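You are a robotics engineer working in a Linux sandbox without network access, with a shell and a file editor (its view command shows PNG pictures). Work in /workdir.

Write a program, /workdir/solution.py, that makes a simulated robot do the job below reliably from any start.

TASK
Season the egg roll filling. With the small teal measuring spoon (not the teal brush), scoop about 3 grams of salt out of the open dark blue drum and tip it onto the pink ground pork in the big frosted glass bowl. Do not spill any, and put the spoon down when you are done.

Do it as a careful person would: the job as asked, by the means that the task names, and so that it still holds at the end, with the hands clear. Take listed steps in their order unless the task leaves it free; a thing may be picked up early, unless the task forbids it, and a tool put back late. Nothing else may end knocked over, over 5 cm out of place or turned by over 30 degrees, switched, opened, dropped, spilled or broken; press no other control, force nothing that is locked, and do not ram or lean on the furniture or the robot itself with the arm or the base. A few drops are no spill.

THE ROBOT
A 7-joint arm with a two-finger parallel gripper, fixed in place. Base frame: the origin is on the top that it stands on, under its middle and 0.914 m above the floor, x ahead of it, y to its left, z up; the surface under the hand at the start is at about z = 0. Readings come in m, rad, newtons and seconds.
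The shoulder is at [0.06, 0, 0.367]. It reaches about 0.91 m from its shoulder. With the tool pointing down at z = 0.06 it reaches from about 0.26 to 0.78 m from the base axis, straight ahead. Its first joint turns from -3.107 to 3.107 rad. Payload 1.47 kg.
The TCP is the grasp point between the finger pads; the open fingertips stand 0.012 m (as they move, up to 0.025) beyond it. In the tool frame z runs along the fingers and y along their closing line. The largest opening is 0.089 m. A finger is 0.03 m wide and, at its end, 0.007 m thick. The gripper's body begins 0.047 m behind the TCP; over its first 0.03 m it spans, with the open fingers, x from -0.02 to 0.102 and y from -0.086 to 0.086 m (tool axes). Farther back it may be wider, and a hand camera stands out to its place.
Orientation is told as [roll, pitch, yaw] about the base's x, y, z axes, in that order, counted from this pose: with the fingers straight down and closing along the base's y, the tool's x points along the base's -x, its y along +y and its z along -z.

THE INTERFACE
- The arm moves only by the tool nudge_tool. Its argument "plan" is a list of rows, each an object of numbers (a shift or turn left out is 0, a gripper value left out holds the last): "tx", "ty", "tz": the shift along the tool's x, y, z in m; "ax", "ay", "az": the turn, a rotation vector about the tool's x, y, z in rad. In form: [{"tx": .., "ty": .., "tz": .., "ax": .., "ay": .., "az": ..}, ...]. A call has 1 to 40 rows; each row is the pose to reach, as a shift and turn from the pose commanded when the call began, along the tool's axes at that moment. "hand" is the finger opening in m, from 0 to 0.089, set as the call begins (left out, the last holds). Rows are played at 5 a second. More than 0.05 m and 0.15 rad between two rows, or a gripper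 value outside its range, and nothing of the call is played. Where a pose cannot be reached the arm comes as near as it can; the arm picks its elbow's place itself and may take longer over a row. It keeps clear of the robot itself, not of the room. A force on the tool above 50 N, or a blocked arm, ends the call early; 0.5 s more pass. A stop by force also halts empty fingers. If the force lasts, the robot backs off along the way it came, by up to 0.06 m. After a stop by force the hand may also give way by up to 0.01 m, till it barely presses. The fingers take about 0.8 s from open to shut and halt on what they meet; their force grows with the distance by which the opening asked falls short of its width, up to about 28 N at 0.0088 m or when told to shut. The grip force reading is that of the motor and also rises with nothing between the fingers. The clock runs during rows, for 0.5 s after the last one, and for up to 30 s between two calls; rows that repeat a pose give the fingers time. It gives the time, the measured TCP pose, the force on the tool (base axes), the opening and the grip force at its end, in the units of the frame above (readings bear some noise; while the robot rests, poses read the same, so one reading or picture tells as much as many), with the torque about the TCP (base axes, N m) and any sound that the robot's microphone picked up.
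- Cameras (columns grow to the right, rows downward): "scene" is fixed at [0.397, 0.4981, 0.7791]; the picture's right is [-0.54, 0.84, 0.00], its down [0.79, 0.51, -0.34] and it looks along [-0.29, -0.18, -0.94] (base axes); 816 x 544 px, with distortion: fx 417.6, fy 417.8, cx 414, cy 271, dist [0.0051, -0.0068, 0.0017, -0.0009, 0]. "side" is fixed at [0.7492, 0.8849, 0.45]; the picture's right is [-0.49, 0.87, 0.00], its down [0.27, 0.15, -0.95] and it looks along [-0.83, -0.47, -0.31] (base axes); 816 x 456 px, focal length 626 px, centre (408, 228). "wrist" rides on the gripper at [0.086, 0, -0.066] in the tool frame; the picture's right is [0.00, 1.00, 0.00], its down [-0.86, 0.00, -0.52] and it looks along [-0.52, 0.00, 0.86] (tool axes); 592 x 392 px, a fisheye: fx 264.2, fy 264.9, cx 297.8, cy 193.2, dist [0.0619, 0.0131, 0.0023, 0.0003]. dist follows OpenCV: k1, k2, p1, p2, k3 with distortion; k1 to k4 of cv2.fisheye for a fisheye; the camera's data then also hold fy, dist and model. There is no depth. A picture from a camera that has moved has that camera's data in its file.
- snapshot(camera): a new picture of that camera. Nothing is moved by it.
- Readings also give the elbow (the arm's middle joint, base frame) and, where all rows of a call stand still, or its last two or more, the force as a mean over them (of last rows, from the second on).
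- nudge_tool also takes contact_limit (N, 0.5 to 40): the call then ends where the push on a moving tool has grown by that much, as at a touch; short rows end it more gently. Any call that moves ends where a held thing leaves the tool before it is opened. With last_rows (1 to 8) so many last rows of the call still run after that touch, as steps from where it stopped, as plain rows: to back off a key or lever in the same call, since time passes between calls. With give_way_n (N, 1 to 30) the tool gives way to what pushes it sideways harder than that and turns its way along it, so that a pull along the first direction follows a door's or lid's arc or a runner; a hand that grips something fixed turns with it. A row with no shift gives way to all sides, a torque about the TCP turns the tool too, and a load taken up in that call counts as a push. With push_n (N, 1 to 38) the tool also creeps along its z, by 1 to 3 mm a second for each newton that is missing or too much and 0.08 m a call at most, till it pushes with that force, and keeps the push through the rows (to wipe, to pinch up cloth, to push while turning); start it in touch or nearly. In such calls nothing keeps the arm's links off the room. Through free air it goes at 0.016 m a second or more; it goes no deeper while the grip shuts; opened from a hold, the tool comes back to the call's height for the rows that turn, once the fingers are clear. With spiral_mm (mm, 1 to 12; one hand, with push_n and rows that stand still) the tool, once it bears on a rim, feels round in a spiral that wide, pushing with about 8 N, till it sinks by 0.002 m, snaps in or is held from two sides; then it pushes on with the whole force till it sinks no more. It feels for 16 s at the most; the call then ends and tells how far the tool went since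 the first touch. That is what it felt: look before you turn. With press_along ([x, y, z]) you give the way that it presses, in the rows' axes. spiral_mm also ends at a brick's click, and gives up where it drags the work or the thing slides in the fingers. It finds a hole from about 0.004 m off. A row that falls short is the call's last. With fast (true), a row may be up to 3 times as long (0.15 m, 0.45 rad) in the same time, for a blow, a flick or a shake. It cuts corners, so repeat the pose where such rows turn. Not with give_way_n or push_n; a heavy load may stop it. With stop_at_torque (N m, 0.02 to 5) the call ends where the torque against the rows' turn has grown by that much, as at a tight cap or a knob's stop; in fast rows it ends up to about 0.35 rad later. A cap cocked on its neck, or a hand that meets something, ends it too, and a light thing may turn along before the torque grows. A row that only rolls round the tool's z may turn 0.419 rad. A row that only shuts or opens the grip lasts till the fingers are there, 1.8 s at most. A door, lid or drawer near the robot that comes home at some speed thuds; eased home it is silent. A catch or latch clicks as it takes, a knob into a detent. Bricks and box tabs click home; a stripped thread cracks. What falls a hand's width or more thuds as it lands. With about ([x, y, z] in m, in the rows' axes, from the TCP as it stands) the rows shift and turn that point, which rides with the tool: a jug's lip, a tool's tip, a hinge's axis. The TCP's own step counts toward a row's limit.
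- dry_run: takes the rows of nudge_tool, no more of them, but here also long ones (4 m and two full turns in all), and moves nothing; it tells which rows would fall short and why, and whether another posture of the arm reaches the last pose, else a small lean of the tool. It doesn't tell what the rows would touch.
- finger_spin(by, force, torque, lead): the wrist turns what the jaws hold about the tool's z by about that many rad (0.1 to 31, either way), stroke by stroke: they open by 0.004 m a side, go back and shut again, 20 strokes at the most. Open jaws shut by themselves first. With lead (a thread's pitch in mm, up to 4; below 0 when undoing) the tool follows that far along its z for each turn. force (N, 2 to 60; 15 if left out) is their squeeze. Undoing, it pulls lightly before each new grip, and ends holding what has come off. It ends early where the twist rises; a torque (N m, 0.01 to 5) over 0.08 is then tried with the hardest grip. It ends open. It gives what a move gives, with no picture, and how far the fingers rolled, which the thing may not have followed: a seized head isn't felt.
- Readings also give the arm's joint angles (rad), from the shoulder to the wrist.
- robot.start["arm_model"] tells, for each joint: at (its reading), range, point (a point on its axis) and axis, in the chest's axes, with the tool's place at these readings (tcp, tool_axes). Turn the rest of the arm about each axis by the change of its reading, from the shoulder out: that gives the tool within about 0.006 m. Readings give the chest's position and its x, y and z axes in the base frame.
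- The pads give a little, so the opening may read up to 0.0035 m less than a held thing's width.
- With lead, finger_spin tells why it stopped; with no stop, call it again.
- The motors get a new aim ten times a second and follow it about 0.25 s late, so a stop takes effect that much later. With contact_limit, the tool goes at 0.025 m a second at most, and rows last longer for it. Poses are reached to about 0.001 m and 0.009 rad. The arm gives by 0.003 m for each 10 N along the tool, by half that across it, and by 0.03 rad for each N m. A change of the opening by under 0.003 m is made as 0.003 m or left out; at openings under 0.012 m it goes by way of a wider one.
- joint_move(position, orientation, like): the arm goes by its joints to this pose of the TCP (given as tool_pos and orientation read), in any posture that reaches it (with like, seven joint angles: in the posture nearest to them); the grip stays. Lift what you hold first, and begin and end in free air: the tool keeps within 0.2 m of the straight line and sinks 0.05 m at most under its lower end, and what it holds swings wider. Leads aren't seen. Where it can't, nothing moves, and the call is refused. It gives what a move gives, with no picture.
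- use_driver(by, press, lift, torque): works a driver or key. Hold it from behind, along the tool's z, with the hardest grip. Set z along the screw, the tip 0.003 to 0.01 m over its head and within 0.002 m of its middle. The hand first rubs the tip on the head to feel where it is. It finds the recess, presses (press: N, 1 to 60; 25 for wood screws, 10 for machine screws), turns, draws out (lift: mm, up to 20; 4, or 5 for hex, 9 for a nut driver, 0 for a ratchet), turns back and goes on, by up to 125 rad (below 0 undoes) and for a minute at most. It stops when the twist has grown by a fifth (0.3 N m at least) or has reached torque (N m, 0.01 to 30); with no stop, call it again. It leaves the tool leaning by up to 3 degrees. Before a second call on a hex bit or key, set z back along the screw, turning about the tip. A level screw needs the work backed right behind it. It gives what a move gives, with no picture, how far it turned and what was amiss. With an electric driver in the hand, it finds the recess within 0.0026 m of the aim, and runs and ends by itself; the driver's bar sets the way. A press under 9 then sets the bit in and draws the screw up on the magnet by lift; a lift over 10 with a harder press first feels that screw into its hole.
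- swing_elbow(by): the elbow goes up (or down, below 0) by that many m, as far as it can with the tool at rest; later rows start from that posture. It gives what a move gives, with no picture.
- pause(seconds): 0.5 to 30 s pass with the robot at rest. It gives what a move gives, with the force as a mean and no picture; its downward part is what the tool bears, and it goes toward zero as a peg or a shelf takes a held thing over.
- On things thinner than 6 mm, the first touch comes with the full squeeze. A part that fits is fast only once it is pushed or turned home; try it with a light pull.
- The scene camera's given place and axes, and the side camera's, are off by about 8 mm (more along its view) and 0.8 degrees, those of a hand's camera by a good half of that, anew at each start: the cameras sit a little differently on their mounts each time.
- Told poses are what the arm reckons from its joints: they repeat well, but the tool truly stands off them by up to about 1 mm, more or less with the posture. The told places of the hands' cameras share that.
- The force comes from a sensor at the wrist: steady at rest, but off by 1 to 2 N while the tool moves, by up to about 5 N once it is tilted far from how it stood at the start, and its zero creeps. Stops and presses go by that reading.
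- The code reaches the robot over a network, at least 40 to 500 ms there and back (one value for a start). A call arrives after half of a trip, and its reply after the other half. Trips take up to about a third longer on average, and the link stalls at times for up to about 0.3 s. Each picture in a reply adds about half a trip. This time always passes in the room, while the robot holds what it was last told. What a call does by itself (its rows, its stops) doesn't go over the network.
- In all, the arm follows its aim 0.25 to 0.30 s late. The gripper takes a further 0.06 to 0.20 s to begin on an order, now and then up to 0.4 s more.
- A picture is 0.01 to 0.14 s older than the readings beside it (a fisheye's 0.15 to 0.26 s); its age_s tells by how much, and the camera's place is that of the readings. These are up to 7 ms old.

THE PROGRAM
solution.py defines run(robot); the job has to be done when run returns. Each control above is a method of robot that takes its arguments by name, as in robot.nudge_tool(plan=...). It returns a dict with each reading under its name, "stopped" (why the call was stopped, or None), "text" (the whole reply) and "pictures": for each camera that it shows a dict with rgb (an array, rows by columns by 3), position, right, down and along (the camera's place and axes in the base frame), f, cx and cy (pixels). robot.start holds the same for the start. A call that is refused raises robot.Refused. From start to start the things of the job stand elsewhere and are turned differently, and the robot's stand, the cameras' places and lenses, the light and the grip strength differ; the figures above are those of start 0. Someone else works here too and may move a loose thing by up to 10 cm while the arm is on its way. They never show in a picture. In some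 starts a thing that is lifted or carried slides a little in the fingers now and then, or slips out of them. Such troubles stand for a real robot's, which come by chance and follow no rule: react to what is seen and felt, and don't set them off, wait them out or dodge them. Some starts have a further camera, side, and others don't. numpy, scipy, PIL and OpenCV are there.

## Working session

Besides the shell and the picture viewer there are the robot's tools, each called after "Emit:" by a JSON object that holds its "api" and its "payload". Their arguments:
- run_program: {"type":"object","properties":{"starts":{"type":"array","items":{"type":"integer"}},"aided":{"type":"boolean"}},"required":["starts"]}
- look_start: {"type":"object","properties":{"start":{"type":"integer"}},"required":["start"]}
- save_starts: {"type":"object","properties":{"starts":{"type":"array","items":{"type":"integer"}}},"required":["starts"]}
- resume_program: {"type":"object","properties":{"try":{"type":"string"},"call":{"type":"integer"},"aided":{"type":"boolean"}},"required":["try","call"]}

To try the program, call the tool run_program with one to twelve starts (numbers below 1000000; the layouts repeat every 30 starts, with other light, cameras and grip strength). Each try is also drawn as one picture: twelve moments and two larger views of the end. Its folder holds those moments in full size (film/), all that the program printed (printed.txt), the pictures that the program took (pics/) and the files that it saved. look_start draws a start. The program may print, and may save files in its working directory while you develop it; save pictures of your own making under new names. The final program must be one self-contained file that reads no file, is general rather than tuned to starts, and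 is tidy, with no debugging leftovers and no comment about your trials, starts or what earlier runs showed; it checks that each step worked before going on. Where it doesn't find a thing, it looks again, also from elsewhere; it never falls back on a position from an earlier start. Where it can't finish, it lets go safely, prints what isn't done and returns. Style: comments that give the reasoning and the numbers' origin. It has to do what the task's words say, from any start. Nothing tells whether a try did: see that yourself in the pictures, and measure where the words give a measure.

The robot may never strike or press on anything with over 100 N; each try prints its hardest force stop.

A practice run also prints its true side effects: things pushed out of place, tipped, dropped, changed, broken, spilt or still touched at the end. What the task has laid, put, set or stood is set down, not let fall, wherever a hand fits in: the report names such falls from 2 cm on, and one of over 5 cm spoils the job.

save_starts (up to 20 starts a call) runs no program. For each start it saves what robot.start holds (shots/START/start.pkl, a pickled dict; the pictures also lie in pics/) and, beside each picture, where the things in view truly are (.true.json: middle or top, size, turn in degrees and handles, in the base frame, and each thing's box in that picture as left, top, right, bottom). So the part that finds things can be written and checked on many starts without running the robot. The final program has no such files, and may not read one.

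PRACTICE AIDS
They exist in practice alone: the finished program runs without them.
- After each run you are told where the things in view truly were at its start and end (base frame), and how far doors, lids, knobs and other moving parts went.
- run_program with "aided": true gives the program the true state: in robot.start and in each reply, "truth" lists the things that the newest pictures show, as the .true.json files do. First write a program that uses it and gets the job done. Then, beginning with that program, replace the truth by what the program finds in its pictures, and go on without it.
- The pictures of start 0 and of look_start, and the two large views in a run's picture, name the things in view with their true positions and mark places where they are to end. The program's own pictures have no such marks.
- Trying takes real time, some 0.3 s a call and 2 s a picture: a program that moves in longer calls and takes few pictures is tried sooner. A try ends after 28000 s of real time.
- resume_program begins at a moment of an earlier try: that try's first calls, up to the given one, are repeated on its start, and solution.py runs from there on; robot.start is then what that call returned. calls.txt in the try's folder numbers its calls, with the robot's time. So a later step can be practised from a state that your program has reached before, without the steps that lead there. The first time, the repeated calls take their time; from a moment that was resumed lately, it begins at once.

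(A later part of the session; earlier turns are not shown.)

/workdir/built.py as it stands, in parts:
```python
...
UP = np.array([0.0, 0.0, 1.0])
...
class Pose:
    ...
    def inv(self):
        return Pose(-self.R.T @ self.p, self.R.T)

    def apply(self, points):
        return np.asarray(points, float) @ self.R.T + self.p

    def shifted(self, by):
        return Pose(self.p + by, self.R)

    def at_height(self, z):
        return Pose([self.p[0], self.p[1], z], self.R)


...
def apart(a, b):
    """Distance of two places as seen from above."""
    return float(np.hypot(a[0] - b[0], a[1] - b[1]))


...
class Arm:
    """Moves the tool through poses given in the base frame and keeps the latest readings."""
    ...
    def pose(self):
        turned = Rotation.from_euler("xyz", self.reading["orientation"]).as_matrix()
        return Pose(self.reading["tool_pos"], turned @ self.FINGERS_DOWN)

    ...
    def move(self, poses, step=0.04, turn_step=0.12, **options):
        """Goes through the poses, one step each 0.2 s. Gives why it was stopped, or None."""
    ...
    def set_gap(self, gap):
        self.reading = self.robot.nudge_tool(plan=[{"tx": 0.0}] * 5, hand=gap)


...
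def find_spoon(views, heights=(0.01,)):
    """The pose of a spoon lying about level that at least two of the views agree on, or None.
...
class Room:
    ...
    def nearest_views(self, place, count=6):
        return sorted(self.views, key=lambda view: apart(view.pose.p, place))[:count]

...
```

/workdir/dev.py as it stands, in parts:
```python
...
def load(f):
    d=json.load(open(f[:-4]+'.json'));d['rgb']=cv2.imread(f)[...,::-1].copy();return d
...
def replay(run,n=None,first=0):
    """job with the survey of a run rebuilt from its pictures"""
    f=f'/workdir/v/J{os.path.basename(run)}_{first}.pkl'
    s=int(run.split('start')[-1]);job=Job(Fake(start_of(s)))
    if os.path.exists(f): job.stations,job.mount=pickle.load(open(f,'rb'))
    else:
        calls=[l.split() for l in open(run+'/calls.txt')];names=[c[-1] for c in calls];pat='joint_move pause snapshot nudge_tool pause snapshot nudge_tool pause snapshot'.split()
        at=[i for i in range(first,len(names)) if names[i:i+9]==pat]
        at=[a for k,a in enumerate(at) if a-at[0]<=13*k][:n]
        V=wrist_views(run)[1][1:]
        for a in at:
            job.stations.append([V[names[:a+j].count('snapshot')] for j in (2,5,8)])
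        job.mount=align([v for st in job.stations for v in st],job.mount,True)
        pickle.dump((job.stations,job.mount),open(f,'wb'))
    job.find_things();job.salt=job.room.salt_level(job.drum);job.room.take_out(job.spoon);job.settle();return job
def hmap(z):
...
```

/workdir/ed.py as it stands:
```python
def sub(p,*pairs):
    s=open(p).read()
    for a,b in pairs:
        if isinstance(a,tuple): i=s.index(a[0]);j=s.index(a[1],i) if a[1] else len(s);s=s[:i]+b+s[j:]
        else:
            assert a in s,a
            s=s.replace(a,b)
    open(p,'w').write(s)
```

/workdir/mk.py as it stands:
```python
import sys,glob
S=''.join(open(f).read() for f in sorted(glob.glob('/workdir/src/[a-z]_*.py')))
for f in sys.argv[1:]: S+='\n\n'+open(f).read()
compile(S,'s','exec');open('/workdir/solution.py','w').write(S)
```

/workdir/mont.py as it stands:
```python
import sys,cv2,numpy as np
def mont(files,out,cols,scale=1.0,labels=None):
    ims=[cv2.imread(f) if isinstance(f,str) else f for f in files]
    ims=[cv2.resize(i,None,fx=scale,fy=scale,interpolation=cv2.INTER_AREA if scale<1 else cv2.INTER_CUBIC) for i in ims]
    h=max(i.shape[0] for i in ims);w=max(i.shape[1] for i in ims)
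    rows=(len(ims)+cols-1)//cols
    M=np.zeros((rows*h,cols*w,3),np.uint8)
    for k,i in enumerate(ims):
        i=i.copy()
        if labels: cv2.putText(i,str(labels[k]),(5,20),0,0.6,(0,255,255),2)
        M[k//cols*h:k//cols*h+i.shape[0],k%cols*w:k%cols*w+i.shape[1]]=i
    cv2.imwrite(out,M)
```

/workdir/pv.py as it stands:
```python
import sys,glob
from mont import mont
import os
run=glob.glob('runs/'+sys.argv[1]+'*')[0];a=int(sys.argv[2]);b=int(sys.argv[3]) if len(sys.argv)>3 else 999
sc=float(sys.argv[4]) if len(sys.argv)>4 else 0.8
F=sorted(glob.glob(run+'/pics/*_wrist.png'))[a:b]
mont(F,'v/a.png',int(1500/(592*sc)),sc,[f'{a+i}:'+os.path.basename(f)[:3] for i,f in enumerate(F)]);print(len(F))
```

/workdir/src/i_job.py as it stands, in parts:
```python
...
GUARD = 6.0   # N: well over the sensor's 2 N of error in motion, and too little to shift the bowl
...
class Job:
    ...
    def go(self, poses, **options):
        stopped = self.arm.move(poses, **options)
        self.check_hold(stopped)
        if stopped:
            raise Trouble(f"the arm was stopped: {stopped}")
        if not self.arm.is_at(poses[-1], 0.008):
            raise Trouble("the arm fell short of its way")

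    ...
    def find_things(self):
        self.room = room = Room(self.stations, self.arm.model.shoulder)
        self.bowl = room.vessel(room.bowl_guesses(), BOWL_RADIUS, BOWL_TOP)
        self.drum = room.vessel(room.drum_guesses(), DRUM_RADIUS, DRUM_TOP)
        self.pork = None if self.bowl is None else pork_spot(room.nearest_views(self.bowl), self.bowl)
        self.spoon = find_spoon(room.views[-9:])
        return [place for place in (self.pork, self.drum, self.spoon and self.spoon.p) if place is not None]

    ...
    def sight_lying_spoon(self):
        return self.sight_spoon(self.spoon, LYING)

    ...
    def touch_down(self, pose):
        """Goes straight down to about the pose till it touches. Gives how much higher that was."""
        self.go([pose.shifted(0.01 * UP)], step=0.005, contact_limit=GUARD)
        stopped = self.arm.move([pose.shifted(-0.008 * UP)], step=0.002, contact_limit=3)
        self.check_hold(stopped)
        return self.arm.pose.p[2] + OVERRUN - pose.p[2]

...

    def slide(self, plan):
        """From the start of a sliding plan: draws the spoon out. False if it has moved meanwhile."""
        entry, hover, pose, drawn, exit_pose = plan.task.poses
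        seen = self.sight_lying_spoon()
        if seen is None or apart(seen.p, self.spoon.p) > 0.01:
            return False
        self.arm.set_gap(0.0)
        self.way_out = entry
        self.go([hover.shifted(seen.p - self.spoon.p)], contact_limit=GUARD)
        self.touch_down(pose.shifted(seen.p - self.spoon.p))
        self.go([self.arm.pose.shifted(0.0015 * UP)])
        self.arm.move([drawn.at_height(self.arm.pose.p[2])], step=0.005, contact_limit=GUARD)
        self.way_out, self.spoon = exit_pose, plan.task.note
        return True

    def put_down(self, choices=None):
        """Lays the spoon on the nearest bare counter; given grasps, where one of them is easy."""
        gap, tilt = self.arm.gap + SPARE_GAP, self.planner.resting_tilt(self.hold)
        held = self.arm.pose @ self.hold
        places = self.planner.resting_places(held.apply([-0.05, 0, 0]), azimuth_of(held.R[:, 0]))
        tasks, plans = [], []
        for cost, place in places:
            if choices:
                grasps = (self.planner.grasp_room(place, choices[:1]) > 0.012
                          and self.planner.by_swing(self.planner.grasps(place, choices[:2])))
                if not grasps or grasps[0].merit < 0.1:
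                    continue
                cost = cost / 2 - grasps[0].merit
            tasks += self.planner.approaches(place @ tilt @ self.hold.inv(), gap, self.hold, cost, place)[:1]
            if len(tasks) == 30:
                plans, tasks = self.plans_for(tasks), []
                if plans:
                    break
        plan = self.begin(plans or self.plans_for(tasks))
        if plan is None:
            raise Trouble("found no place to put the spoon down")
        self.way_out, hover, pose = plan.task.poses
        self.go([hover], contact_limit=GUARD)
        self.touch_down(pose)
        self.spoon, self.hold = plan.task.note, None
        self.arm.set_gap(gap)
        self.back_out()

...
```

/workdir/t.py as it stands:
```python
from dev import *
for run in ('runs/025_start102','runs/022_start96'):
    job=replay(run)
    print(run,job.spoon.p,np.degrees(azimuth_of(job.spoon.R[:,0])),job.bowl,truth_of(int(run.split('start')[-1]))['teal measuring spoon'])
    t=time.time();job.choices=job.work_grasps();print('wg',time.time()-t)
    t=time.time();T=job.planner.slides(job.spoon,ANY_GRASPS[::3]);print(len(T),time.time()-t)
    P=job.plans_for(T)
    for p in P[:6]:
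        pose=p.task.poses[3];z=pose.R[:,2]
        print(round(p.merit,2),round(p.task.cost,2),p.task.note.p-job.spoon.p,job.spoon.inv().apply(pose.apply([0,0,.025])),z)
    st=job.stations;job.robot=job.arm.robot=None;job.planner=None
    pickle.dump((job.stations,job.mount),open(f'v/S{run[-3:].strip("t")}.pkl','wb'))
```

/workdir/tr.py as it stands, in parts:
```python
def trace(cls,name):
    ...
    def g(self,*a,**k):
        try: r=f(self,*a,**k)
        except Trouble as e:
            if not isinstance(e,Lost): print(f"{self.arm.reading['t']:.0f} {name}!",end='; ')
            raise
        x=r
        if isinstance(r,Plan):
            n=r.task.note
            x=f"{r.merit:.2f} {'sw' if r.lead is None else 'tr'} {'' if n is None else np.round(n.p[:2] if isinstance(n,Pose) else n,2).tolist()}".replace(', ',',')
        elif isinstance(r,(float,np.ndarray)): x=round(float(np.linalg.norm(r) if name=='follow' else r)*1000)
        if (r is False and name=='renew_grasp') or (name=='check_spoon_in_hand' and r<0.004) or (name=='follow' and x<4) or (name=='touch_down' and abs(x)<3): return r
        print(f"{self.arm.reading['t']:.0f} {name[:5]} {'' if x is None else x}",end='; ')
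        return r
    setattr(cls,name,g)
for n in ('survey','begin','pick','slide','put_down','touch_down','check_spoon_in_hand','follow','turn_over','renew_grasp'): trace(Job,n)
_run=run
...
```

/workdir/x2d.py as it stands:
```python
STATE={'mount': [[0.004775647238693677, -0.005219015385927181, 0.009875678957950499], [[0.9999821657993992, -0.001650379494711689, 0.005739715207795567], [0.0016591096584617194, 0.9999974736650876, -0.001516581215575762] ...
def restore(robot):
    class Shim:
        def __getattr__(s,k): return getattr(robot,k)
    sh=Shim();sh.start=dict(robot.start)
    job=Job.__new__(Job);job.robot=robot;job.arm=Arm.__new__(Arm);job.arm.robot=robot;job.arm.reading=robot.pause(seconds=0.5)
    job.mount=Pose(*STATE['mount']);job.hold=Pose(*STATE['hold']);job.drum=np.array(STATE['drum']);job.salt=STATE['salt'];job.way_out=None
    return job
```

```bash
cd /workdir && head -60 runs/025_start102/calls.txt | awk '{print $1,$NF}' | tr '\n' ';'; ls runs/025_start102/pics | head -40 | tr '\n' ' '; python - <<'E'
from dev import *
st,m=pickle.load(open('v/J025_start102_0.pkl','rb'));print(len(st))
for k in range(len(st)): print(k,st[k][0].pose.p,(lambda s:s and s.p)(find_spoon(st[k])))
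E
```

```text
1 nudge_tool;2 joint_move;3 pause;4 snapshot;5 nudge_tool;6 pause;7 snapshot;8 nudge_tool;9 pause;10 snapshot;11 nudge_tool;12 joint_move;13 pause;14 snapshot;15 nudge_tool;16 pause;17 snapshot;18 nudge_tool;19 pause;20 snapshot;21 nudge_tool;22 joint_move;23 pause;24 snapshot;25 nudge_tool;26 pause;27 snapshot;28 nudge_tool;29 pause;30 snapshot;31 nudge_tool;32 joint_move;33 pause;34 snapshot;35 nudge_tool;36 pause;37 snapshot;38 nudge_tool;39 pause;40 snapshot;41 joint_move;42 pause;43 snapshot;44 nudge_tool;45 pause;46 snapshot;47 nudge_tool;48 pause;49 snapshot;50 nudge_tool;51 joint_move;52 pause;53 snapshot;54 nudge_tool;55 pause;56 snapshot;57 nudge_tool;58 pause;59 snapshot;60 nudge_tool;000_scene.json 000_scene.png 000_side.json 000_side.png 000_wrist.json 000_wrist.png 005_wrist.json 005_wrist.png 008_wrist.json 008_wrist.png 012_wrist.json 012_wrist.png 017_wrist.json 017_wrist.png 020_wrist.json 020_wrist.png 024_wrist.json 024_wrist.png 029_wrist.json 029_wrist.png 033_wrist.json 033_wrist.png 036_wrist.json 036_wrist.png 041_wrist.json 041_wrist.png 045_wrist.json 045_wrist.png 048_wrist.json 048_wrist.png 052_wrist.json 052_wrist.png 055_wrist.json 055_wrist.png 059_wrist.json 059_wrist.png 064_wrist.json 064_wrist.png 067_wrist.json 067_wrist.png 6
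0 [0.1309 0.3902 0.4665] [0.3426 0.3622 0.0145]
1 [0.5007 0.2065 0.4677] [0.3442 0.3619 0.0146]
2 [0.3691 0.3924 0.4668] [0.3436 0.3622 0.0146]
3 [0.0295 0.3945 0.4665] None
4 [-0.18    0.6937  0.4674] None
5 [0.4581 0.6242 0.4665] None
```

```bash
cd /workdir && python - <<'E'
from ed import sub
sub('src/i_job.py',("self.spoon = find_spoon(room.views[-9:])","self.spoon = (self.spoon and find_spoon(room.nearest_views(self.spoon.p, 9))) or find_spoon(room.views[-9:])"))
sub('dev.py',("    job.find_things();job.salt","    job.spoon=find_spoon([v for st in job.stations[:3] for v in st]);job.find_things();job.salt"))
E
python t.py; ls v/S*.pkl
```

```text
runs/025_start102 [0.3436 0.3621 0.0144] 141.28488254248816 [0.4564 0.497  0.    ] {'name': 'teal measuring spoon', 'centre': [0.381, 0.333, 0.003], 'size': [0.13, 0.031, 0.014], 'yaw': -39.0, 'tilt': 5, 'foot_top_z': [-0.01, 0.016], 'handles': [[0.398, 0.32, 0.005]], 'box': [309, 329, 351, 342]}
wg 1.7062792778015137
120 1.028785228729248
0.08 0.32 [-0.053 -0.053  0.   ] [-0.0999 -0.0047  0.0111] [ 0.8192  0.     -0.5736]
0.06 0.32 [-0.0287 -0.0693  0.    ] [-0.0999 -0.0047  0.0111] [ 0.8192  0.     -0.5736]
0.05 0.32 [-0.053 -0.053  0.   ] [-0.0999 -0.0047  0.0111] [ 0.8192  0.     -0.5736]
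0.05 0.32 [-0.0287 -0.0693  0.    ] [-0.0999 -0.0047  0.0111] [ 0.8192  0.     -0.5736]
0.04 0.32 [-0.0287 -0.0693  0.    ] [-0.0999 -0.0047  0.0111] [ 0.8192  0.     -0.5736]
0.04 0.32 [-0.0287 -0.0693  0.    ] [-0.0999 -0.0047  0.0111] [ 0.8192  0.     -0.5736]
runs/022_start96 [0.3511 0.3544 0.0144] 146.78225959238722 [0.4575 0.4996 0.    ] {'name': 'teal measuring spoon', 'centre': [0.39, 0.327, 0.003], 'size': [0.13, 0.031, 0.014], 'yaw': -33.0, 'tilt': 5, 'foot_top_z': [-0.01, 0.016], 'handles': [[0.409, 0.315, 0.005]], 'box': [458, 292, 500, 313]}
wg 1.7713096141815186
120 0.9107887744903564
0.06 0.21 [-0.0287 -0.0693  0.    ] [-0.0317 -0.0071  0.0104] [ 0.212   0.7912 -0.5736]
0.05 0.21 [-0.053 -0.053  0.   ] [-0.0317 -0.0071  0.0104] [ 0.212   0.7912 -0.5736]
0.05 0.21 [-0.0287 -0.0693  0.    ] [-0.0317 -0.0071  0.0104] [ 0.212   0.7912 -0.5736]
0.04 0.21 [-0.053 -0.053  0.   ] [-0.0317 -0.0071  0.0104] [ 0.212   0.7912 -0.5736]
0.04 0.21 [-0.0287 -0.0693  0.    ] [-0.0317 -0.0071  0.0104] [ 0.212   0.7912 -0.5736]
0.03 0.21 [-0.053 -0.053  0.   ] [-0.0317 -0.0071  0.0104] [ 0.212   0.7912 -0.5736]
v/S.pkl
v/S102.pkl
v/S96.pkl
```

```bash
cd /workdir && grep -l "pickle" *.py; cat x3.py | head -30; cat x4.py | head -20; ls runs/023_start90 runs/024_start94; tail -25 runs/024_start94/solution.py
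```

```text
base.py
cups.py
dev.py
e7.py
lab.py
summ.py
t.py
x1.py
x2h.py
def run(robot):
    arm=Arm.__new__(Arm);arm.robot=robot;arm.reading=robot.pause(seconds=0.5)
    P=arm.pose;print(P.p.round(4),np.round(arm.reading['contact_force'],1))
    for lift in (2.5,2.5,2.5,1,1,1,1,0,0,0,0,2.5,2.5):
        Q=P.shifted(lift/1000*UP);arm.move([Q.shifted(.002*UP),Q],step=.005)
        z=arm.pose.p[2]-P.p[2];arm.set_gap(0.0);g=arm.gap;f=arm.reading['contact_force'][2]
        st=arm.move([Q.shifted(.02*UP)],step=.015)
        print(lift,round(z*1e3,1),'gap',round(g*1e3,1),'fz',round(f,1),'->',round(arm.gap*1e3,1),round(arm.reading['grasp_force'],1),(st or '')[:70])
        if arm.gap<.005: arm.set_gap(.026)
        arm.move([Q],step=.005);arm.set_gap(.026)
def run(robot):
    s=robot.start
    print(s['text'][:900])
runs/023_start90:
calls.txt
film
film.png
printed.txt
solution.py

runs/024_start94:
calls.txt
film
film.png
printed.txt
solution.py
def run(robot):
    s=robot.start
    print(s['text'][:900])
```

```bash
cd /workdir && cat x1.py | head -20; cat x2h.py | head -20; cat runs/024_start94/printed.txt | head -20; ls runs/014_start38
```

```text
import pickle,time
def keep(job,name):
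    P=lambda p:(p.p,p.R)
    pickle.dump(dict(mount=P(job.mount),hold=P(job.hold),drum=job.drum,salt=job.salt,note=job.note,pork=job.pork),open(name,'wb'))
def trace(cls,name):
    f=getattr(cls,name)
    def g(self,*a,**k):
        r=f(self,*a,**k)
        x=r
        if isinstance(r,Plan): x=(round(float(r.merit),2),r.lead is None,np.round(r.task.note,2).tolist() if isinstance(r.task.note,tuple) else r.task.note and r.task.note.p.round(3))
        elif isinstance(r,float): x=round(r,4)
        print(f"{self.arm.reading['t']:.0f} {name} {x}",end='; ')
        return r
    setattr(cls,name,g)
for n in ('survey','begin','pick','slide','put_down','touch_down','check_spoon_in_hand'): trace(Job,n)
def run(robot):
    job=Job(robot);job.survey()
    job.take_spoon()
    job.check_spoon_in_hand();print(job.arm.gap,job.hold.p.round(4),job.salt)
    T=job.planner.scoops(job.drum,job.salt,job.hold)
import pickle,sys
run=sys.argv[1];d=pickle.load(open(run+'/job.pkl','rb'))
L=lambda x:[L(y) for y in x] if isinstance(x,(tuple,list)) else x.tolist() if hasattr(x,'tolist') else x
open('x2d.py','w').write('STATE='+repr({k:L(v) for k,v in d.items()})+'''
def restore(robot):
    class Shim:
        def __getattr__(s,k): return getattr(robot,k)
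    sh=Shim();sh.start=dict(robot.start)
    job=Job.__new__(Job);job.robot=robot;job.arm=Arm.__new__(Arm);job.arm.robot=robot;job.arm.reading=robot.pause(seconds=0.5)
    job.mount=Pose(*STATE['mount']);job.hold=Pose(*STATE['hold']);job.drum=np.array(STATE['drum']);job.salt=STATE['salt'];job.way_out=None
    return job
''')
t: 301.9
tool_pos: [0.3887, 0.4232, 0.3123]
orientation: [1.18, -1.385, -1.166]
contact_force: [0.0, -0.7, 0.2]
ft_torque: [0.0, 0.04, 0.1]
finger_gap: 0.0147
grasp_force: 22.1
joint angles: [2.239, 0.469, -0.979, 2.265, -1.553, 1.042, -0.389]
elbow: [-0.0041, 0.151, 0.6152]
out of reach, approached as far as the arm can: row 20 (row 20: the arm would meet the robot's body; short by 0.003 m and 0.052 rad)
joints allow a turn about the tool's z of: [2.094, -2.618]
chest position: [-0.0, -0.0, 0.367]
chest axes: [[1.0, 0.0, 0.0], [0.0, 1.0, 0.0], [0.0, 0.0, 1.0]]
calls.txt
film
film.png
job.pkl
pics
printed.txt
solution.py
```

```bash
cd /workdir && python - <<'E'
from ed import sub
sub('src/i_job.py',
(("    def slide(self, plan):","    def put_down("),'''    def slide(self, plan):
        """From the start of a sliding plan: draws the spoon out, unless it has been moved meanwhile.

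        The touch leaves the fingers pressing with some 5 N, and their pads grip better than the counter."""
        entry, hover, pose, drawn, exit_pose = plan.task.poses
        seen = self.sight_lying_spoon() or self.spoon   # a camera under the hand sees it edge on
        if apart(seen.p, self.spoon.p) > 0.01:
            return
        self.arm.set_gap(0.0)
        self.way_out, correction = entry, seen @ self.spoon.inv()
        self.go([correction @ hover], contact_limit=GUARD)
        print("F", np.round(self.arm.reading["contact_force"], 1), end="")
        self.touch_down(correction @ pose)
        print(np.round(self.arm.reading["contact_force"], 1), end="")
        self.arm.move([drawn.at_height(self.arm.pose.p[2])], step=0.005, contact_limit=2 * GUARD)
        print(np.round(self.arm.reading["contact_force"], 1), end="")
        self.way_out, self.spoon = exit_pose, seen.shifted((self.arm.pose.p - (correction @ pose).p) * [1, 1, 0])

'''))
sub('tr.py',("'renew_grasp'):","'renew_grasp','find_spoon_again'):"),("        elif isinstance(r,(float","        elif name=='find_spoon_again': x=np.round(self.spoon.p[:2],3).tolist()\n        elif isinstance(r,(float"))
E
python mk.py tr.py
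```

```text
(no output)
```

Emit:
{"api": "run_program", "payload": {"starts": [102,96]}}

```text
start 102: the program ran to its end; ended at 1227 s after 585 calls; force stops 0; side effects: none; picture: runs/026_start102/film.png
truly, at the start (base frame, m): teal measuring spoon middle [0.381, 0.333, 0.003], turned -39.0 degrees; salt drum middle [0.474, 0.177, 0.064], turned -45.0 degrees; frosted glass bowl middle [0.457, 0.499, 0.078], turned -45.0 degrees; cornstarch lid middle [-0.034, 0.383, 0.148], turned -45.0 degrees; teal pastry brush middle [0.162, 0.391, 0.062], turned 64.0 degrees; brush cup middle [0.155, 0.375, 0.038], turned -45.0 degrees; cornstarch canister middle [-0.034, 0.383, 0.076], turned -45.0 degrees; egg roll wrapper middle [0.177, 0.19, 0.005], its own corners [[0.049, 0.201, 0.003], [0.163, 0.065, 0.005], [0.301, 0.179, 0.005], [0.186, 0.315, 0.004]], 100% lying open; egg roll wrapper middle [0.174, 0.19, 0.003], its own corners [[0.046, 0.197, 0.002], [0.165, 0.064, 0.002], [0.298, 0.183, 0.003], [0.179, 0.316, 0.002]], 100% lying open; egg roll wrapper middle [0.175, 0.185, 0.004], its own corners [[0.048, 0.176, 0.004], [0.182, 0.059, 0.004], [0.3, 0.193, 0.004], [0.165, 0.31, 0.004]], 100% lying open; egg roll wrapper middle [0.179, 0.187, 0.002], its own corners [[0.051, 0.182, 0.002], [0.181, 0.061, 0.001], [0.303, 0.191, 0.002], [0.173, 0.312, 0.002]], 100% lying open; big fluted bowl middle [0.116, 0.607, 0.054], turned -45.0 degrees; oyster sauce bottle middle [-0.16, 0.513, 0.147], turned 67.0 degrees; carrot piece middle [0.31, 0.573, 0.023], turned -25.0 degrees; egg roll middle [0.323, 0.059, 0.018], turned 42.0 degrees; garlic powder lid middle [0.265, 0.675, 0.008], turned -45.0 degrees
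truly, at the end (base frame, m): teal measuring spoon middle [0.383, 0.339, 0.003], turned -40.0 degrees; salt drum middle [0.474, 0.177, 0.064], turned -45.0 degrees; frosted glass bowl middle [0.457, 0.499, 0.078], turned -45.0 degrees; teal pastry brush middle [0.162, 0.391, 0.062], turned 64.0 degrees; brush cup middle [0.155, 0.375, 0.038], turned -45.0 degrees; egg roll wrapper middle [0.177, 0.19, 0.005], its own corners [[0.049, 0.201, 0.003], [0.163, 0.065, 0.005], [0.301, 0.179, 0.005], [0.186, 0.315, 0.004]], 100% lying open; egg roll middle [0.323, 0.059, 0.018], turned 42.0 degrees; egg roll wrapper middle [0.175, 0.185, 0.004], its own corners [[0.048, 0.176, 0.004], [0.182, 0.059, 0.004], [0.3, 0.193, 0.004], [0.165, 0.31, 0.004]], 100% lying open; egg roll wrapper middle [0.179, 0.187, 0.002], its own corners [[0.051, 0.182, 0.002], [0.181, 0.061, 0.001], [0.303, 0.191, 0.002], [0.173, 0.312, 0.002]], 100% lying open
truly, parts that move: gas can cover turns from 0 (shut) to 100 (open) degrees: -0 at the start, -0 to -0 on the way, -0 at the end; gas stove knob turns from 0 (shut) to 165 (open) degrees: 0 at the start, 0 to 0 on the way, 0 at the end
0.7]555 slide ; 564 find_ [0.344, 0.363]; 564 begin ; 564 begin ; 579 begin 0.01 sw [0.31,0.29]; F [ 0.7  0.3 -0.4][0.3 0.  0.4][ 0.4  0.2 -0.8]596 slide ; 605 find_ [0.343, 0.363]; 605 begin ; 605 begin ; 620 begin 0.09 sw [0.31,0.29]; F [ 0.4  0.1 -0.6][ 0.8 -0.3  0.6][ 0.4  0.  -0.4]638 slide ; 646 find_ [0.343, 0.363]; 646 begin ; 646 begin ; 662 begin 0.08 sw [0.31,0.29]; F [ 0.6  0.  -0.4]676 touch -3; [ 0.7 -0.2  0.3][ 0.7  0.4 -0.6]680 slide ; 688 find_ [0.343, 0.362]; 688 begin ; 688 begin ; 702 begin 0.08 sw [0.31,0.29]; F [ 0.5  0.  -0.2]716 touch -5; [ 0.3 -0.1  1.1][ 1.1  0.1 -0.8]720 slide ;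 728 find_ [0.345, 0.363]; 728 begin ; 728 begin ; 738 begin 0.08 sw [0.32,0.29]; F [ 0.6  0.4 -0.1]752 touch -6; [ 0.7  0.4 -0.4][ 0.7  0.2 -0.2]756 slide ; 765 find_ [0.344, 0.363]; 765 begin ; 765 begin ; 774 begin 0.08 sw [0.32,0.29]; F [0.7 0.2 0.1]788 touch -7; [ 0.8  0.  -0.3][ 0.7  0.3 -0.3]792 slide ; 801 find_ [0.344, 0.362]; 801 begin ; 801 begin ; 812 begin 0.18 sw [0.32,0.29]; F [ 1.1  0.  -0.2]826 touch -6; [ 0.4 -0.2 -0.1][ 1.   0.  -0.3]830 slide ; 839 find_ [0.344, 0.362]; Mishap: could not get hold of the spoon.
905 surve ; 927 begin ; 927 begin ; 939 begin -0.08 sw [0.32,0.3]; F [ 0.6  0.  -0.7]952 touch 3; [ 0.6 -0.4  0.5][ 0.8 -0.2 -0.3]956 slide ; 964 find_ [0.346, 0.367]; 964 begin ; 964 begin ; 980 begin -0.00 sw [0.32,0.3]; F [ 0.8 -0.2 -0.1][ 0.9 -0.5  1. ][ 0.8  0.1 -0.5]997 slide ; 1006 find_ [0.345, 0.366]; 1006 begin ; 1006 begin ; 1021 begin 0.05 sw [0.32,0.3]; F [ 0.8 -0.2 -0.1][ 0.6 -1.   1. ][ 0.7  0.  -0.4]1039 slide ; 1047 find_ [0.345, 0.366]; 1047 begin ; 1047 begin ; 1055 begin 0.09 sw [0.32,0.3]; F [0.5 0.  0. ]1068 touch -3; [ 0.5 -0.1  0. ][ 0.5 -0.3 -0.6]1072 slide ; 1081 find_ [0.345, 0.366]; 1081 begin ; 1081 begin ; 1089 begin 0.09 sw [0.32,0.3]; F [ 1.  -0.3 -0.4]1105 touch -6; [ 1.  -0.3  0.5][ 1.1  0.1 -0.3]1109 slide ; 1117 find_ [0.345, 0.365]; 1117 begin ; 1117 begin ; 1125 begin 0.08 sw [0.32,0.3]; F [ 0.8  0.1 -0.6]1140 touch -7; [ 0.8  0.1 -0.6][ 0.5  0.1 -0.3]1144 slide ; 1152 find_ [0.345, 0.364]; 1152 begin ; 1152 begin ; 1162 begin 0.08 sw [0.32,0.3]; F [ 1.2  0.  -0.3]1176 touch -6; [ 0.8  0.4 -0.4][ 0.8  0.2 -0.4]1180 slide ; 1188 find_ [0.345, 0.364]; 1188 begin ; 1188 begin ; 1199 begin 0.18 sw [0.32,0.29]; F [ 1.   0.  -0.3]1213 touch -6; [ 1.   0.1 -0.1][ 0.7  0.1 -0.3]1217 slide ; 1225 find_ [0.344, 0.363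]; Mishap: could not get hold of the spoon.
Not done: no salt has been put on the pork.

start 96: the program ran to its end; ended at 1028 s after 523 calls; force stops 0; side effects: none; picture: runs/026_start96/film.png
truly, at the start (base frame, m): teal measuring spoon middle [0.39, 0.327, 0.003], turned -33.0 degrees; salt drum middle [0.474, 0.177, 0.064], turned -45.0 degrees; frosted glass bowl middle [0.457, 0.499, 0.078], turned -45.0 degrees; egg roll middle [0.419, -0.036, 0.018], turned 51.0 degrees; egg roll middle [0.387, -0.005, 0.018], turned 48.0 degrees; egg roll middle [0.355, 0.027, 0.018], turned 45.0 degrees; steel tray middle [0.389, -0.007, 0.009], turned -45.0 degrees; egg roll middle [0.323, 0.059, 0.018], turned 42.0 degrees; egg middle [0.692, 0.054, 0.025], turned -56.0 degrees; egg middle [0.735, 0.013, 0.025], turned -88.0 degrees; white plate middle [0.745, 0.059, 0.012], turned -45.0 degrees; kitchen scale middle [0.651, -0.226, 0.009], turned -45.0 degrees
truly, at the end (base frame, m): teal measuring spoon middle [0.39, 0.333, 0.003], turned -34.0 degrees; salt drum middle [0.474, 0.177, 0.064], turned -45.0 degrees; frosted glass bowl middle [0.457, 0.499, 0.078], turned -45.0 degrees; teal pastry brush middle [0.162, 0.391, 0.062], turned 64.0 degrees; brush cup middle [0.155, 0.375, 0.038], turned -45.0 degrees; egg roll middle [0.323, 0.059, 0.018], turned 42.0 degrees; egg roll wrapper middle [0.177, 0.19, 0.005], its own corners [[0.049, 0.201, 0.003], [0.163, 0.065, 0.005], [0.301, 0.179, 0.005], [0.186, 0.315, 0.004]], 100% lying open; egg roll wrapper middle [0.175, 0.185, 0.004], its own corners [[0.048, 0.176, 0.004], [0.182, 0.059, 0.004], [0.3, 0.193, 0.004], [0.165, 0.31, 0.004]], 100% lying open; egg roll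 wrapper middle [0.179, 0.187, 0.002], its own corners [[0.051, 0.182, 0.002], [0.181, 0.061, 0.001], [0.303, 0.191, 0.002], [0.173, 0.312, 0.002]], 100% lying open; egg roll wrapper middle [0.174, 0.19, 0.003], its own corners [[0.046, 0.197, 0.002], [0.165, 0.064, 0.002], [0.298, 0.183, 0.003], [0.179, 0.316, 0.002]], 100% lying open
9]; F [-1.3  0.4  0.3]426 touch 3; [-0.7 -0.1  1.8][-1.7  0.2  0.5]430 slide ; 438 find_ [0.352, 0.357]; 438 begin ; 438 begin ; 447 begin 0.07 sw [0.32,0.29]; F [-1.9  0.   0.5][-1.2  0.   1.4][-1.8  0.   0.2]463 slide ; 471 find_ [0.352, 0.357]; 471 begin ; 471 begin ; 479 begin 0.07 sw [0.32,0.29]; F [-1.5  0.3  0.4][-1.1  0.1  1.6][-1.4  0.6  1.5]496 slide ; 504 find_ [0.352, 0.357]; 504 begin ; 504 begin ; 512 begin 0.11 sw [0.32,0.29]; F [-1.3  0.7  0.5][-1.8  0.4  1.6][-1.8  0.3  0.6]529 slide ; 536 find_ [0.352, 0.356]; 536 begin ; 536 begin ; 543 begin 0.11 sw [0.32,0.29]; F [-1.5  0.5  0.3]556 touch -3; [-1.7 -0.2  1.1][-1.5  0.2  0.3]560 slide ; 567 find_ [0.352, 0.356]; 567 begin ; 567 begin ; 576 begin 0.10 sw [0.32,0.29]; F [-1.7  0.2  0.2]589 touch -5; [-1.8  0.1  3.2][-1.7  0.2  0. ]593 slide ; 600 find_ [0.352, 0.356]; 600 begin ; 600 begin ; 609 begin 0.10 sw [0.32,0.29]; F [-1.9  0.4  0.4]622 touch -6; [-1.7 -0.2  0.7][-1.5  0.7  0.2]626 slide ; 634 find_ [0.352, 0.355]; 634 begin ; 634 begin ; 641 begin 0.10 sw [0.32,0.29]; F [-1.4  0.8  0.6]653 touch -6; [-1.4  0.   0.5][-1.2  0.2  0. ]657 slide ; 664 find_ [0.352, 0.355]; Mishap: could not get hold of the spoon.
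726 surve ; 749 begin ; 749 begin ; 757 begin -0.08 sw [0.3,0.31]; F [-1.2  0.5  0.4][-1.3 -0.1  0.9][-0.9  0.3  0.3]775 slide ; 799 find_ [0.349, 0.361]; 799 begin ; 799 begin ; 806 begin 0.01 sw [0.32,0.29]; F [-1.7  0.4 -0.2]818 touch 3; [-1.4  0.6  1.1][-1.4  0.5 -0.3]822 slide ; 830 find_ [0.35, 0.36]; 830 begin ; 830 begin ; 837 begin 0.00 sw [0.32,0.29]; F [-1.4  1.2  0.2][-1.3  0.4  0.5][-1.6  0.6  0. ]853 slide ; 861 find_ [0.349, 0.36]; 861 begin ; 861 begin ; 870 begin 0.00 sw [0.32,0.29]; F [-1.5  1.  -0.2][-1.4  0.9  0.4][-1.5  1.  -0.7]886 slide ; 893 find_ [0.349, 0.359]; 893 begin ; 893 begin ; 902 begin 0.00 sw [0.32,0.29]; F [-1.7  0.6 -0.6][-1.8  0.3  1. ][-1.4  0.5 -0.6]919 slide ; 927 find_ [0.349, 0.359]; 927 begin ; 927 begin ; 935 begin 0.00 sw [0.32,0.29]; F [-1.5  0.9 -0.5]948 touch -4; [-1.5  0.8  0.9][-1.5  0.6 -0.5]952 slide ; 960 find_ [0.349, 0.359]; 960 begin ; 960 begin ; 969 begin 0.04 sw [0.32,0.29]; F [-1.6  1.  -0.4]982 touch -5; [-1.3  0.5  0. ][-1.5  0.7 -0.6]986 slide ; 993 find_ [0.349, 0.358]; 993 begin ; 993 begin ; 1002 begin 0.09 sw [0.32,0.29]; F [-1.1  0.3 -0.9]1015 touch -6; [-1.1  0.6 -0.7][-1.1  0.6 -1. ]1018 slide ; 1026 find_ [0.349, 0.358]; Mishap: could not get hold of the spoon.
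Not done: no salt has been put on the pork.
```

```bash
cd /workdir && head -c 500 runs/026_start102/printed.txt; echo; sed -n 58,78p runs/026_start102/calls.txt | tr '\n' ';'
cat > x.py <<'E'
def run(robot):
    arm=Arm.__new__(Arm);arm.robot=robot;arm.reading=robot.pause(seconds=0.5)
    def where():
        t=robot.snapshot(camera='wrist')['truth']
        t=t['things'] if isinstance(t,dict) else t
        print([(x['centre'],x['yaw'],x['tilt']) for x in t if 'spoon' in x['name']],arm.pose.p.round(4),np.round(arm.reading['contact_force'],1))
    where()
    for n,d in ((4,[-.015,-.015,0]),(6,[-.015,-.015,0]),(8,[-.015,-.015,0])):
        P=arm.pose
        st=arm.move([P,P,P,P.shifted(np.array(d))],step=0.004,push_n=n,press_along=(P.R.T@-UP).tolist(),contact_limit=15)
        print(n,st,arm.reading['text'][arm.reading['text'].find('elbow'):][:300].replace('\n','|'));where()
E
python mk.py x.py
```

```text
117 surve ; 142 begin ; 142 begin ; 154 begin 0.00 sw [0.32,0.29]; F [ 0.  -0.3 -0.4]168 touch 3; [ 0.4 -0.6  0.6][ 0.5  0.  -0.5]172 slide ; 180 find_ [0.345, 0.362]; 180 begin ; 180 begin ; 194 begin 0.04 sw [0.32,0.29]; F [-0.2 -0.1 -0.8][-0.1 -0.4  0.5][ 0.   0.1 -0.5]211 slide ; 219 find_ [0.344, 0.361]; 219 begin ; 219 begin ; 232 begin 0.04 sw [0.32,0.29]; F [ 0.2  0.1 -0.1][-0.2 -0.7  0.5][ 0.1  0.1 -0.2]250 slide ; 258 find_ [0.344, 0.361]; 258 begin ; 258 begin ; 268 begin 0.04 sw [0.3
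58 115.9 s nudge_tool;59 117.1 s pause;60 117.4 s snapshot;61 141.9 s nudge_tool;62 145.0 s nudge_tool;63 147.2 s joint_move;64 148.9 s joint_move;65 151.7 s joint_move;66 152.0 s dry_run;67 154.2 s nudge_tool;68 155.5 s pause;69 155.7 s snapshot;70 158.4 s nudge_tool;71 164.0 s nudge_tool;72 165.4 s nudge_tool;73 167.6 s nudge_tool;74 171.6 s nudge_tool;75 174.3 s nudge_tool;76 176.7 s nudge_tool;77 177.9 s pause;78 178.1 s snapshot;
```

Emit:
{"api": "resume_program", "payload": {"try": "runs/026_start102", "call": 73, "aided": true}}

```text
start 102: the program ran to its end; ended at 177 s after 8 calls; force stops 0; side effects: none; picture: runs/027_start102/film.png
truly, at the start (base frame, m): teal measuring spoon middle [0.381, 0.333, 0.003], turned -39.0 degrees; salt drum middle [0.474, 0.177, 0.064], turned -45.0 degrees; frosted glass bowl middle [0.457, 0.499, 0.078], turned -45.0 degrees; cornstarch lid middle [-0.034, 0.383, 0.148], turned -45.0 degrees; teal pastry brush middle [0.162, 0.391, 0.062], turned 64.0 degrees; brush cup middle [0.155, 0.375, 0.038], turned -45.0 degrees; cornstarch canister middle [-0.034, 0.383, 0.076], turned -45.0 degrees; egg roll wrapper middle [0.177, 0.19, 0.005], its own corners [[0.049, 0.201, 0.003], [0.163, 0.065, 0.005], [0.301, 0.179, 0.005], [0.186, 0.315, 0.004]], 100% lying open; egg roll wrapper middle [0.174, 0.19, 0.003], its own corners [[0.046, 0.197, 0.002], [0.165, 0.064, 0.002], [0.298, 0.183, 0.003], [0.179, 0.316, 0.002]], 100% lying open; egg roll wrapper middle [0.175, 0.185, 0.004], its own corners [[0.048, 0.176, 0.004], [0.182, 0.059, 0.004], [0.3, 0.193, 0.004], [0.165, 0.31, 0.004]], 100% lying open; egg roll wrapper middle [0.179, 0.187, 0.002], its own corners [[0.051, 0.182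, 0.002], [0.181, 0.061, 0.001], [0.303, 0.191, 0.002], [0.173, 0.312, 0.002]], 100% lying open; big fluted bowl middle [0.116, 0.607, 0.054], turned -45.0 degrees; oyster sauce bottle middle [-0.16, 0.513, 0.147], turned 67.0 degrees; carrot piece middle [0.31, 0.573, 0.023], turned -25.0 degrees; egg roll middle [0.323, 0.059, 0.018], turned 42.0 degrees; garlic powder lid middle [0.265, 0.675, 0.008], turned -45.0 degrees
truly, at the end (base frame, m): teal measuring spoon middle [0.383, 0.336, 0.003], turned -40.0 degrees; salt drum middle [0.474, 0.177, 0.064], turned -45.0 degrees; frosted glass bowl middle [0.457, 0.499, 0.078], turned -45.0 degrees; egg roll wrapper middle [0.177, 0.19, 0.005], its own corners [[0.049, 0.201, 0.003], [0.163, 0.065, 0.005], [0.301, 0.179, 0.005], [0.186, 0.315, 0.004]], 100% lying open; egg roll wrapper middle [0.179, 0.187, 0.002], its own corners [[0.051, 0.182, 0.002], [0.181, 0.061, 0.001], [0.303, 0.191, 0.002], [0.173, 0.312, 0.002]], 100% lying open; egg roll wrapper middle [0.174, 0.19, 0.003], its own corners [[0.046, 0.197, 0.002], [0.165, 0.064, 0.002], [0.298, 0.183, 0.003], [0.179, 0.316, 0.002]], 100% lying open; egg roll wrapper middle [0.175, 0.185, 0.004], its own corners [[0.048, 0.176, 0.004], [0.182, 0.059, 0.004], [0.3, 0.193, 0.004], [0.165, 0.31, 0.004]], 100% lying open; brush cup middle [0.155, 0.375, 0.038], turned -45.0 degrees; teal pastry brush middle [0.162, 0.391, 0.062], turned 64.0 degrees; egg roll middle [0.323, 0.059, 0.018], turned 42.0 degrees; egg roll middle [0.355, 0.027, 0.018], turned 45.0 degrees; carrot piece middle [0.281, 0.563, 0.02], turned 55.0 degrees; carrot piece middle [0.31, 0.573, 0.023], turned -25.0 degrees; egg roll middle [0.387, -0.005, 0.018], turned 48.0 degrees; steel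 tray middle [0.389, -0.007, 0.009], turned -45.0 degrees; cutting board middle [0.503, 0.535, 0.008], turned -36.0 degrees
truly, parts that move: gas can cover turns from 0 (shut) to 100 (open) degrees: -0 at the start, -0 to -0 on the way, -0 at the end
[([0.381, 0.334, 0.003], -39.0, 5)] [0.3677 0.3287 0.0376] [ 0.1 -0.4  0.4]
4 None elbow: [0.3279, -0.1299, 0.375]|joints allow a turn about the tool's z of: [5.585, -2.269]|chest position: [-0.0001, 0.0001, 0.3671]|chest axes: [[1.0, 0.0, 0.0], [0.0, 1.0, 0.0], [0.0, 0.0, 1.0]]
[([0.383, 0.336, 0.003], -40.0, 5)] [0.3522 0.313  0.0323] [ 0.   0.  -0.1]
6 None elbow: [0.3209, -0.1432, 0.364]|joints allow a turn about the tool's z of: [5.76, -2.269]|chest position: [-0.0001, 0.0001, 0.3671]|chest axes: [[1.0, 0.0, 0.0001], [0.0, 1.0, 0.0001], [-0.0001, -0.0001, 1.0]]
[([0.383, 0.336, 0.003], -40.0, 5)] [0.3395 0.3008 0.0267] [3.  2.1 7.1]
8 None elbow: [0.314, -0.156, 0.363]|joints allow a turn about the tool's z of: [5.76, -2.269]|chest position: [-0.0001, 0.0001, 0.3671]|chest axes: [[1.0, 0.0, 0.0001], [0.0, 1.0, 0.0001], [-0.0001, -0.0001, 1.0]]
[([0.383, 0.336, 0.003], -40.0, 5)] [0.3243 0.2859 0.0268] [3.2 2.8 6.5]
```

```bash
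cd /workdir && cat > x.py <<'E'
def run(robot):
    arm=Arm.__new__(Arm);arm.robot=robot;arm.reading=robot.pause(seconds=0.5)
    def where():
        arm.reading=robot.pause(seconds=0.5)
        t=robot.snapshot(camera='wrist')['truth']
        t=t['things'] if isinstance(t,dict) else t
        print([(x['centre'],x['yaw'],x['tilt']) for x in t if 'spoon' in x['name']],arm.pose.apply([-.015,0,.025]).round(4),np.round(arm.reading['contact_force'],1))
    where();print(arm.pose.R.round(2))
    for n,d in ((6,[0,0,0]),(6,[-.002,-.002,0]),(6,[-.002,-.002,0]),(6,[-.002,-.002,0]),(6,[-.015,-.015,0])):
        P=arm.pose
        st=arm.move([P]*6+[P.shifted(np.array(d))],step=0.001,push_n=n,press_along=(P.R.T@-UP).tolist(),contact_limit=15)
        where()
E
python mk.py x.py
```

```text
(no output)
```

Emit:
{"api": "resume_program", "payload": {"try": "runs/026_start102", "call": 73, "aided": true}}

```text
start 102: the program ran to its end; ended at 194 s after 18 calls; force stops 0; side effects: none; picture: runs/028_start102/film.png
truly, at the start (base frame, m): teal measuring spoon middle [0.381, 0.333, 0.003], turned -39.0 degrees; salt drum middle [0.474, 0.177, 0.064], turned -45.0 degrees; frosted glass bowl middle [0.457, 0.499, 0.078], turned -45.0 degrees; cornstarch lid middle [-0.034, 0.383, 0.148], turned -45.0 degrees; teal pastry brush middle [0.162, 0.391, 0.062], turned 64.0 degrees; brush cup middle [0.155, 0.375, 0.038], turned -45.0 degrees; cornstarch canister middle [-0.034, 0.383, 0.076], turned -45.0 degrees; egg roll wrapper middle [0.177, 0.19, 0.005], its own corners [[0.049, 0.201, 0.003], [0.163, 0.065, 0.005], [0.301, 0.179, 0.005], [0.186, 0.315, 0.004]], 100% lying open; egg roll wrapper middle [0.174, 0.19, 0.003], its own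 corners [[0.046, 0.197, 0.002], [0.165, 0.064, 0.002], [0.298, 0.183, 0.003], [0.179, 0.316, 0.002]], 100% lying open; egg roll wrapper middle [0.175, 0.185, 0.004], its own corners [[0.048, 0.176, 0.004], [0.182, 0.059, 0.004], [0.3, 0.193, 0.004], [0.165, 0.31, 0.004]], 100% lying open; egg roll wrapper middle [0.179, 0.187, 0.002], its own corners [[0.051, 0.182, 0.002], [0.181, 0.061, 0.001], [0.303, 0.191, 0.002], [0.173, 0.312, 0.002]], 100% lying open; big fluted bowl middle [0.116, 0.607, 0.054], turned -45.0 degrees; oyster sauce bottle middle [-0.16, 0.513, 0.147], turned 67.0 degrees; carrot piece middle [0.31, 0.573, 0.023], turned -25.0 degrees; egg roll middle [0.323, 0.059, 0.018], turned 42.0 degrees; garlic powder lid middle [0.265, 0.675, 0.008], turned -45.0 degrees
truly, at the end (base frame, m): teal measuring spoon middle [0.382, 0.337, 0.003], turned -41.0 degrees; salt drum middle [0.474, 0.177, 0.064], turned -45.0 degrees; frosted glass bowl middle [0.457, 0.499, 0.078], turned -45.0 degrees; brush cup middle [0.155, 0.375, 0.038], turned -45.0 degrees; teal pastry brush middle [0.162, 0.391, 0.062], turned 64.0 degrees; egg roll wrapper middle [0.177, 0.19, 0.005], its own corners [[0.049, 0.201, 0.003], [0.163, 0.065, 0.005], [0.301, 0.179, 0.005], [0.186, 0.315, 0.004]], 100% lying open; egg roll wrapper middle [0.179, 0.187, 0.002], its own corners [[0.051, 0.182, 0.002], [0.181, 0.061, 0.001], [0.303, 0.191, 0.002], [0.173, 0.312, 0.002]], 100% lying open; egg roll wrapper middle [0.174, 0.19, 0.003], its own corners [[0.046, 0.197, 0.002], [0.165, 0.064, 0.002], [0.298, 0.183, 0.003], [0.179, 0.316, 0.002]], 100% lying open; egg roll wrapper middle [0.175, 0.185, 0.004], its own corners [[0.048, 0.176, 0.004], [0.182, 0.059, 0.004], [0.3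, 0.193, 0.004], [0.165, 0.31, 0.004]], 100% lying open; egg roll middle [0.323, 0.059, 0.018], turned 42.0 degrees; carrot piece middle [0.281, 0.563, 0.02], turned 55.0 degrees; carrot piece middle [0.31, 0.573, 0.023], turned -25.0 degrees; cutting board middle [0.503, 0.535, 0.008], turned -36.0 degrees; egg roll middle [0.355, 0.027, 0.018], turned 45.0 degrees; egg roll middle [0.387, -0.005, 0.018], turned 48.0 degrees; steel tray middle [0.389, -0.007, 0.009], turned -45.0 degrees
[([0.381, 0.334, 0.003], -39.0, 5)] [0.3708 0.3401 0.011 ] [ 0.1 -0.3  0.3]
[[ 0.15  0.96  0.22]
 [ 0.55 -0.27  0.79]
 [ 0.82 -0.   -0.58]]
[([0.381, 0.334, 0.003], -39.0, 5)] [0.3708 0.3406 0.0105] [-0.3 -1.4  5.7]
[([0.381, 0.334, 0.004], -38.0, 10)] [0.3701 0.3392 0.0105] [1.5 1.1 6.6]
[([0.38, 0.333, 0.005], -37.0, 20)] [0.3681 0.3372 0.0108] [0.9 0.3 6.8]
[([0.378, 0.332, 0.007], -36.0, 38)] [0.3648 0.3339 0.0098] [ 0.  -0.8  4.6]
[([0.382, 0.337, 0.003], -41.0, 5)] [3.525e-01 3.210e-01 2.000e-04] [2.7 2.8 6.1]
```

```bash
cd /workdir && python pv.py 028 0 9 0.84
```

```text
6
```

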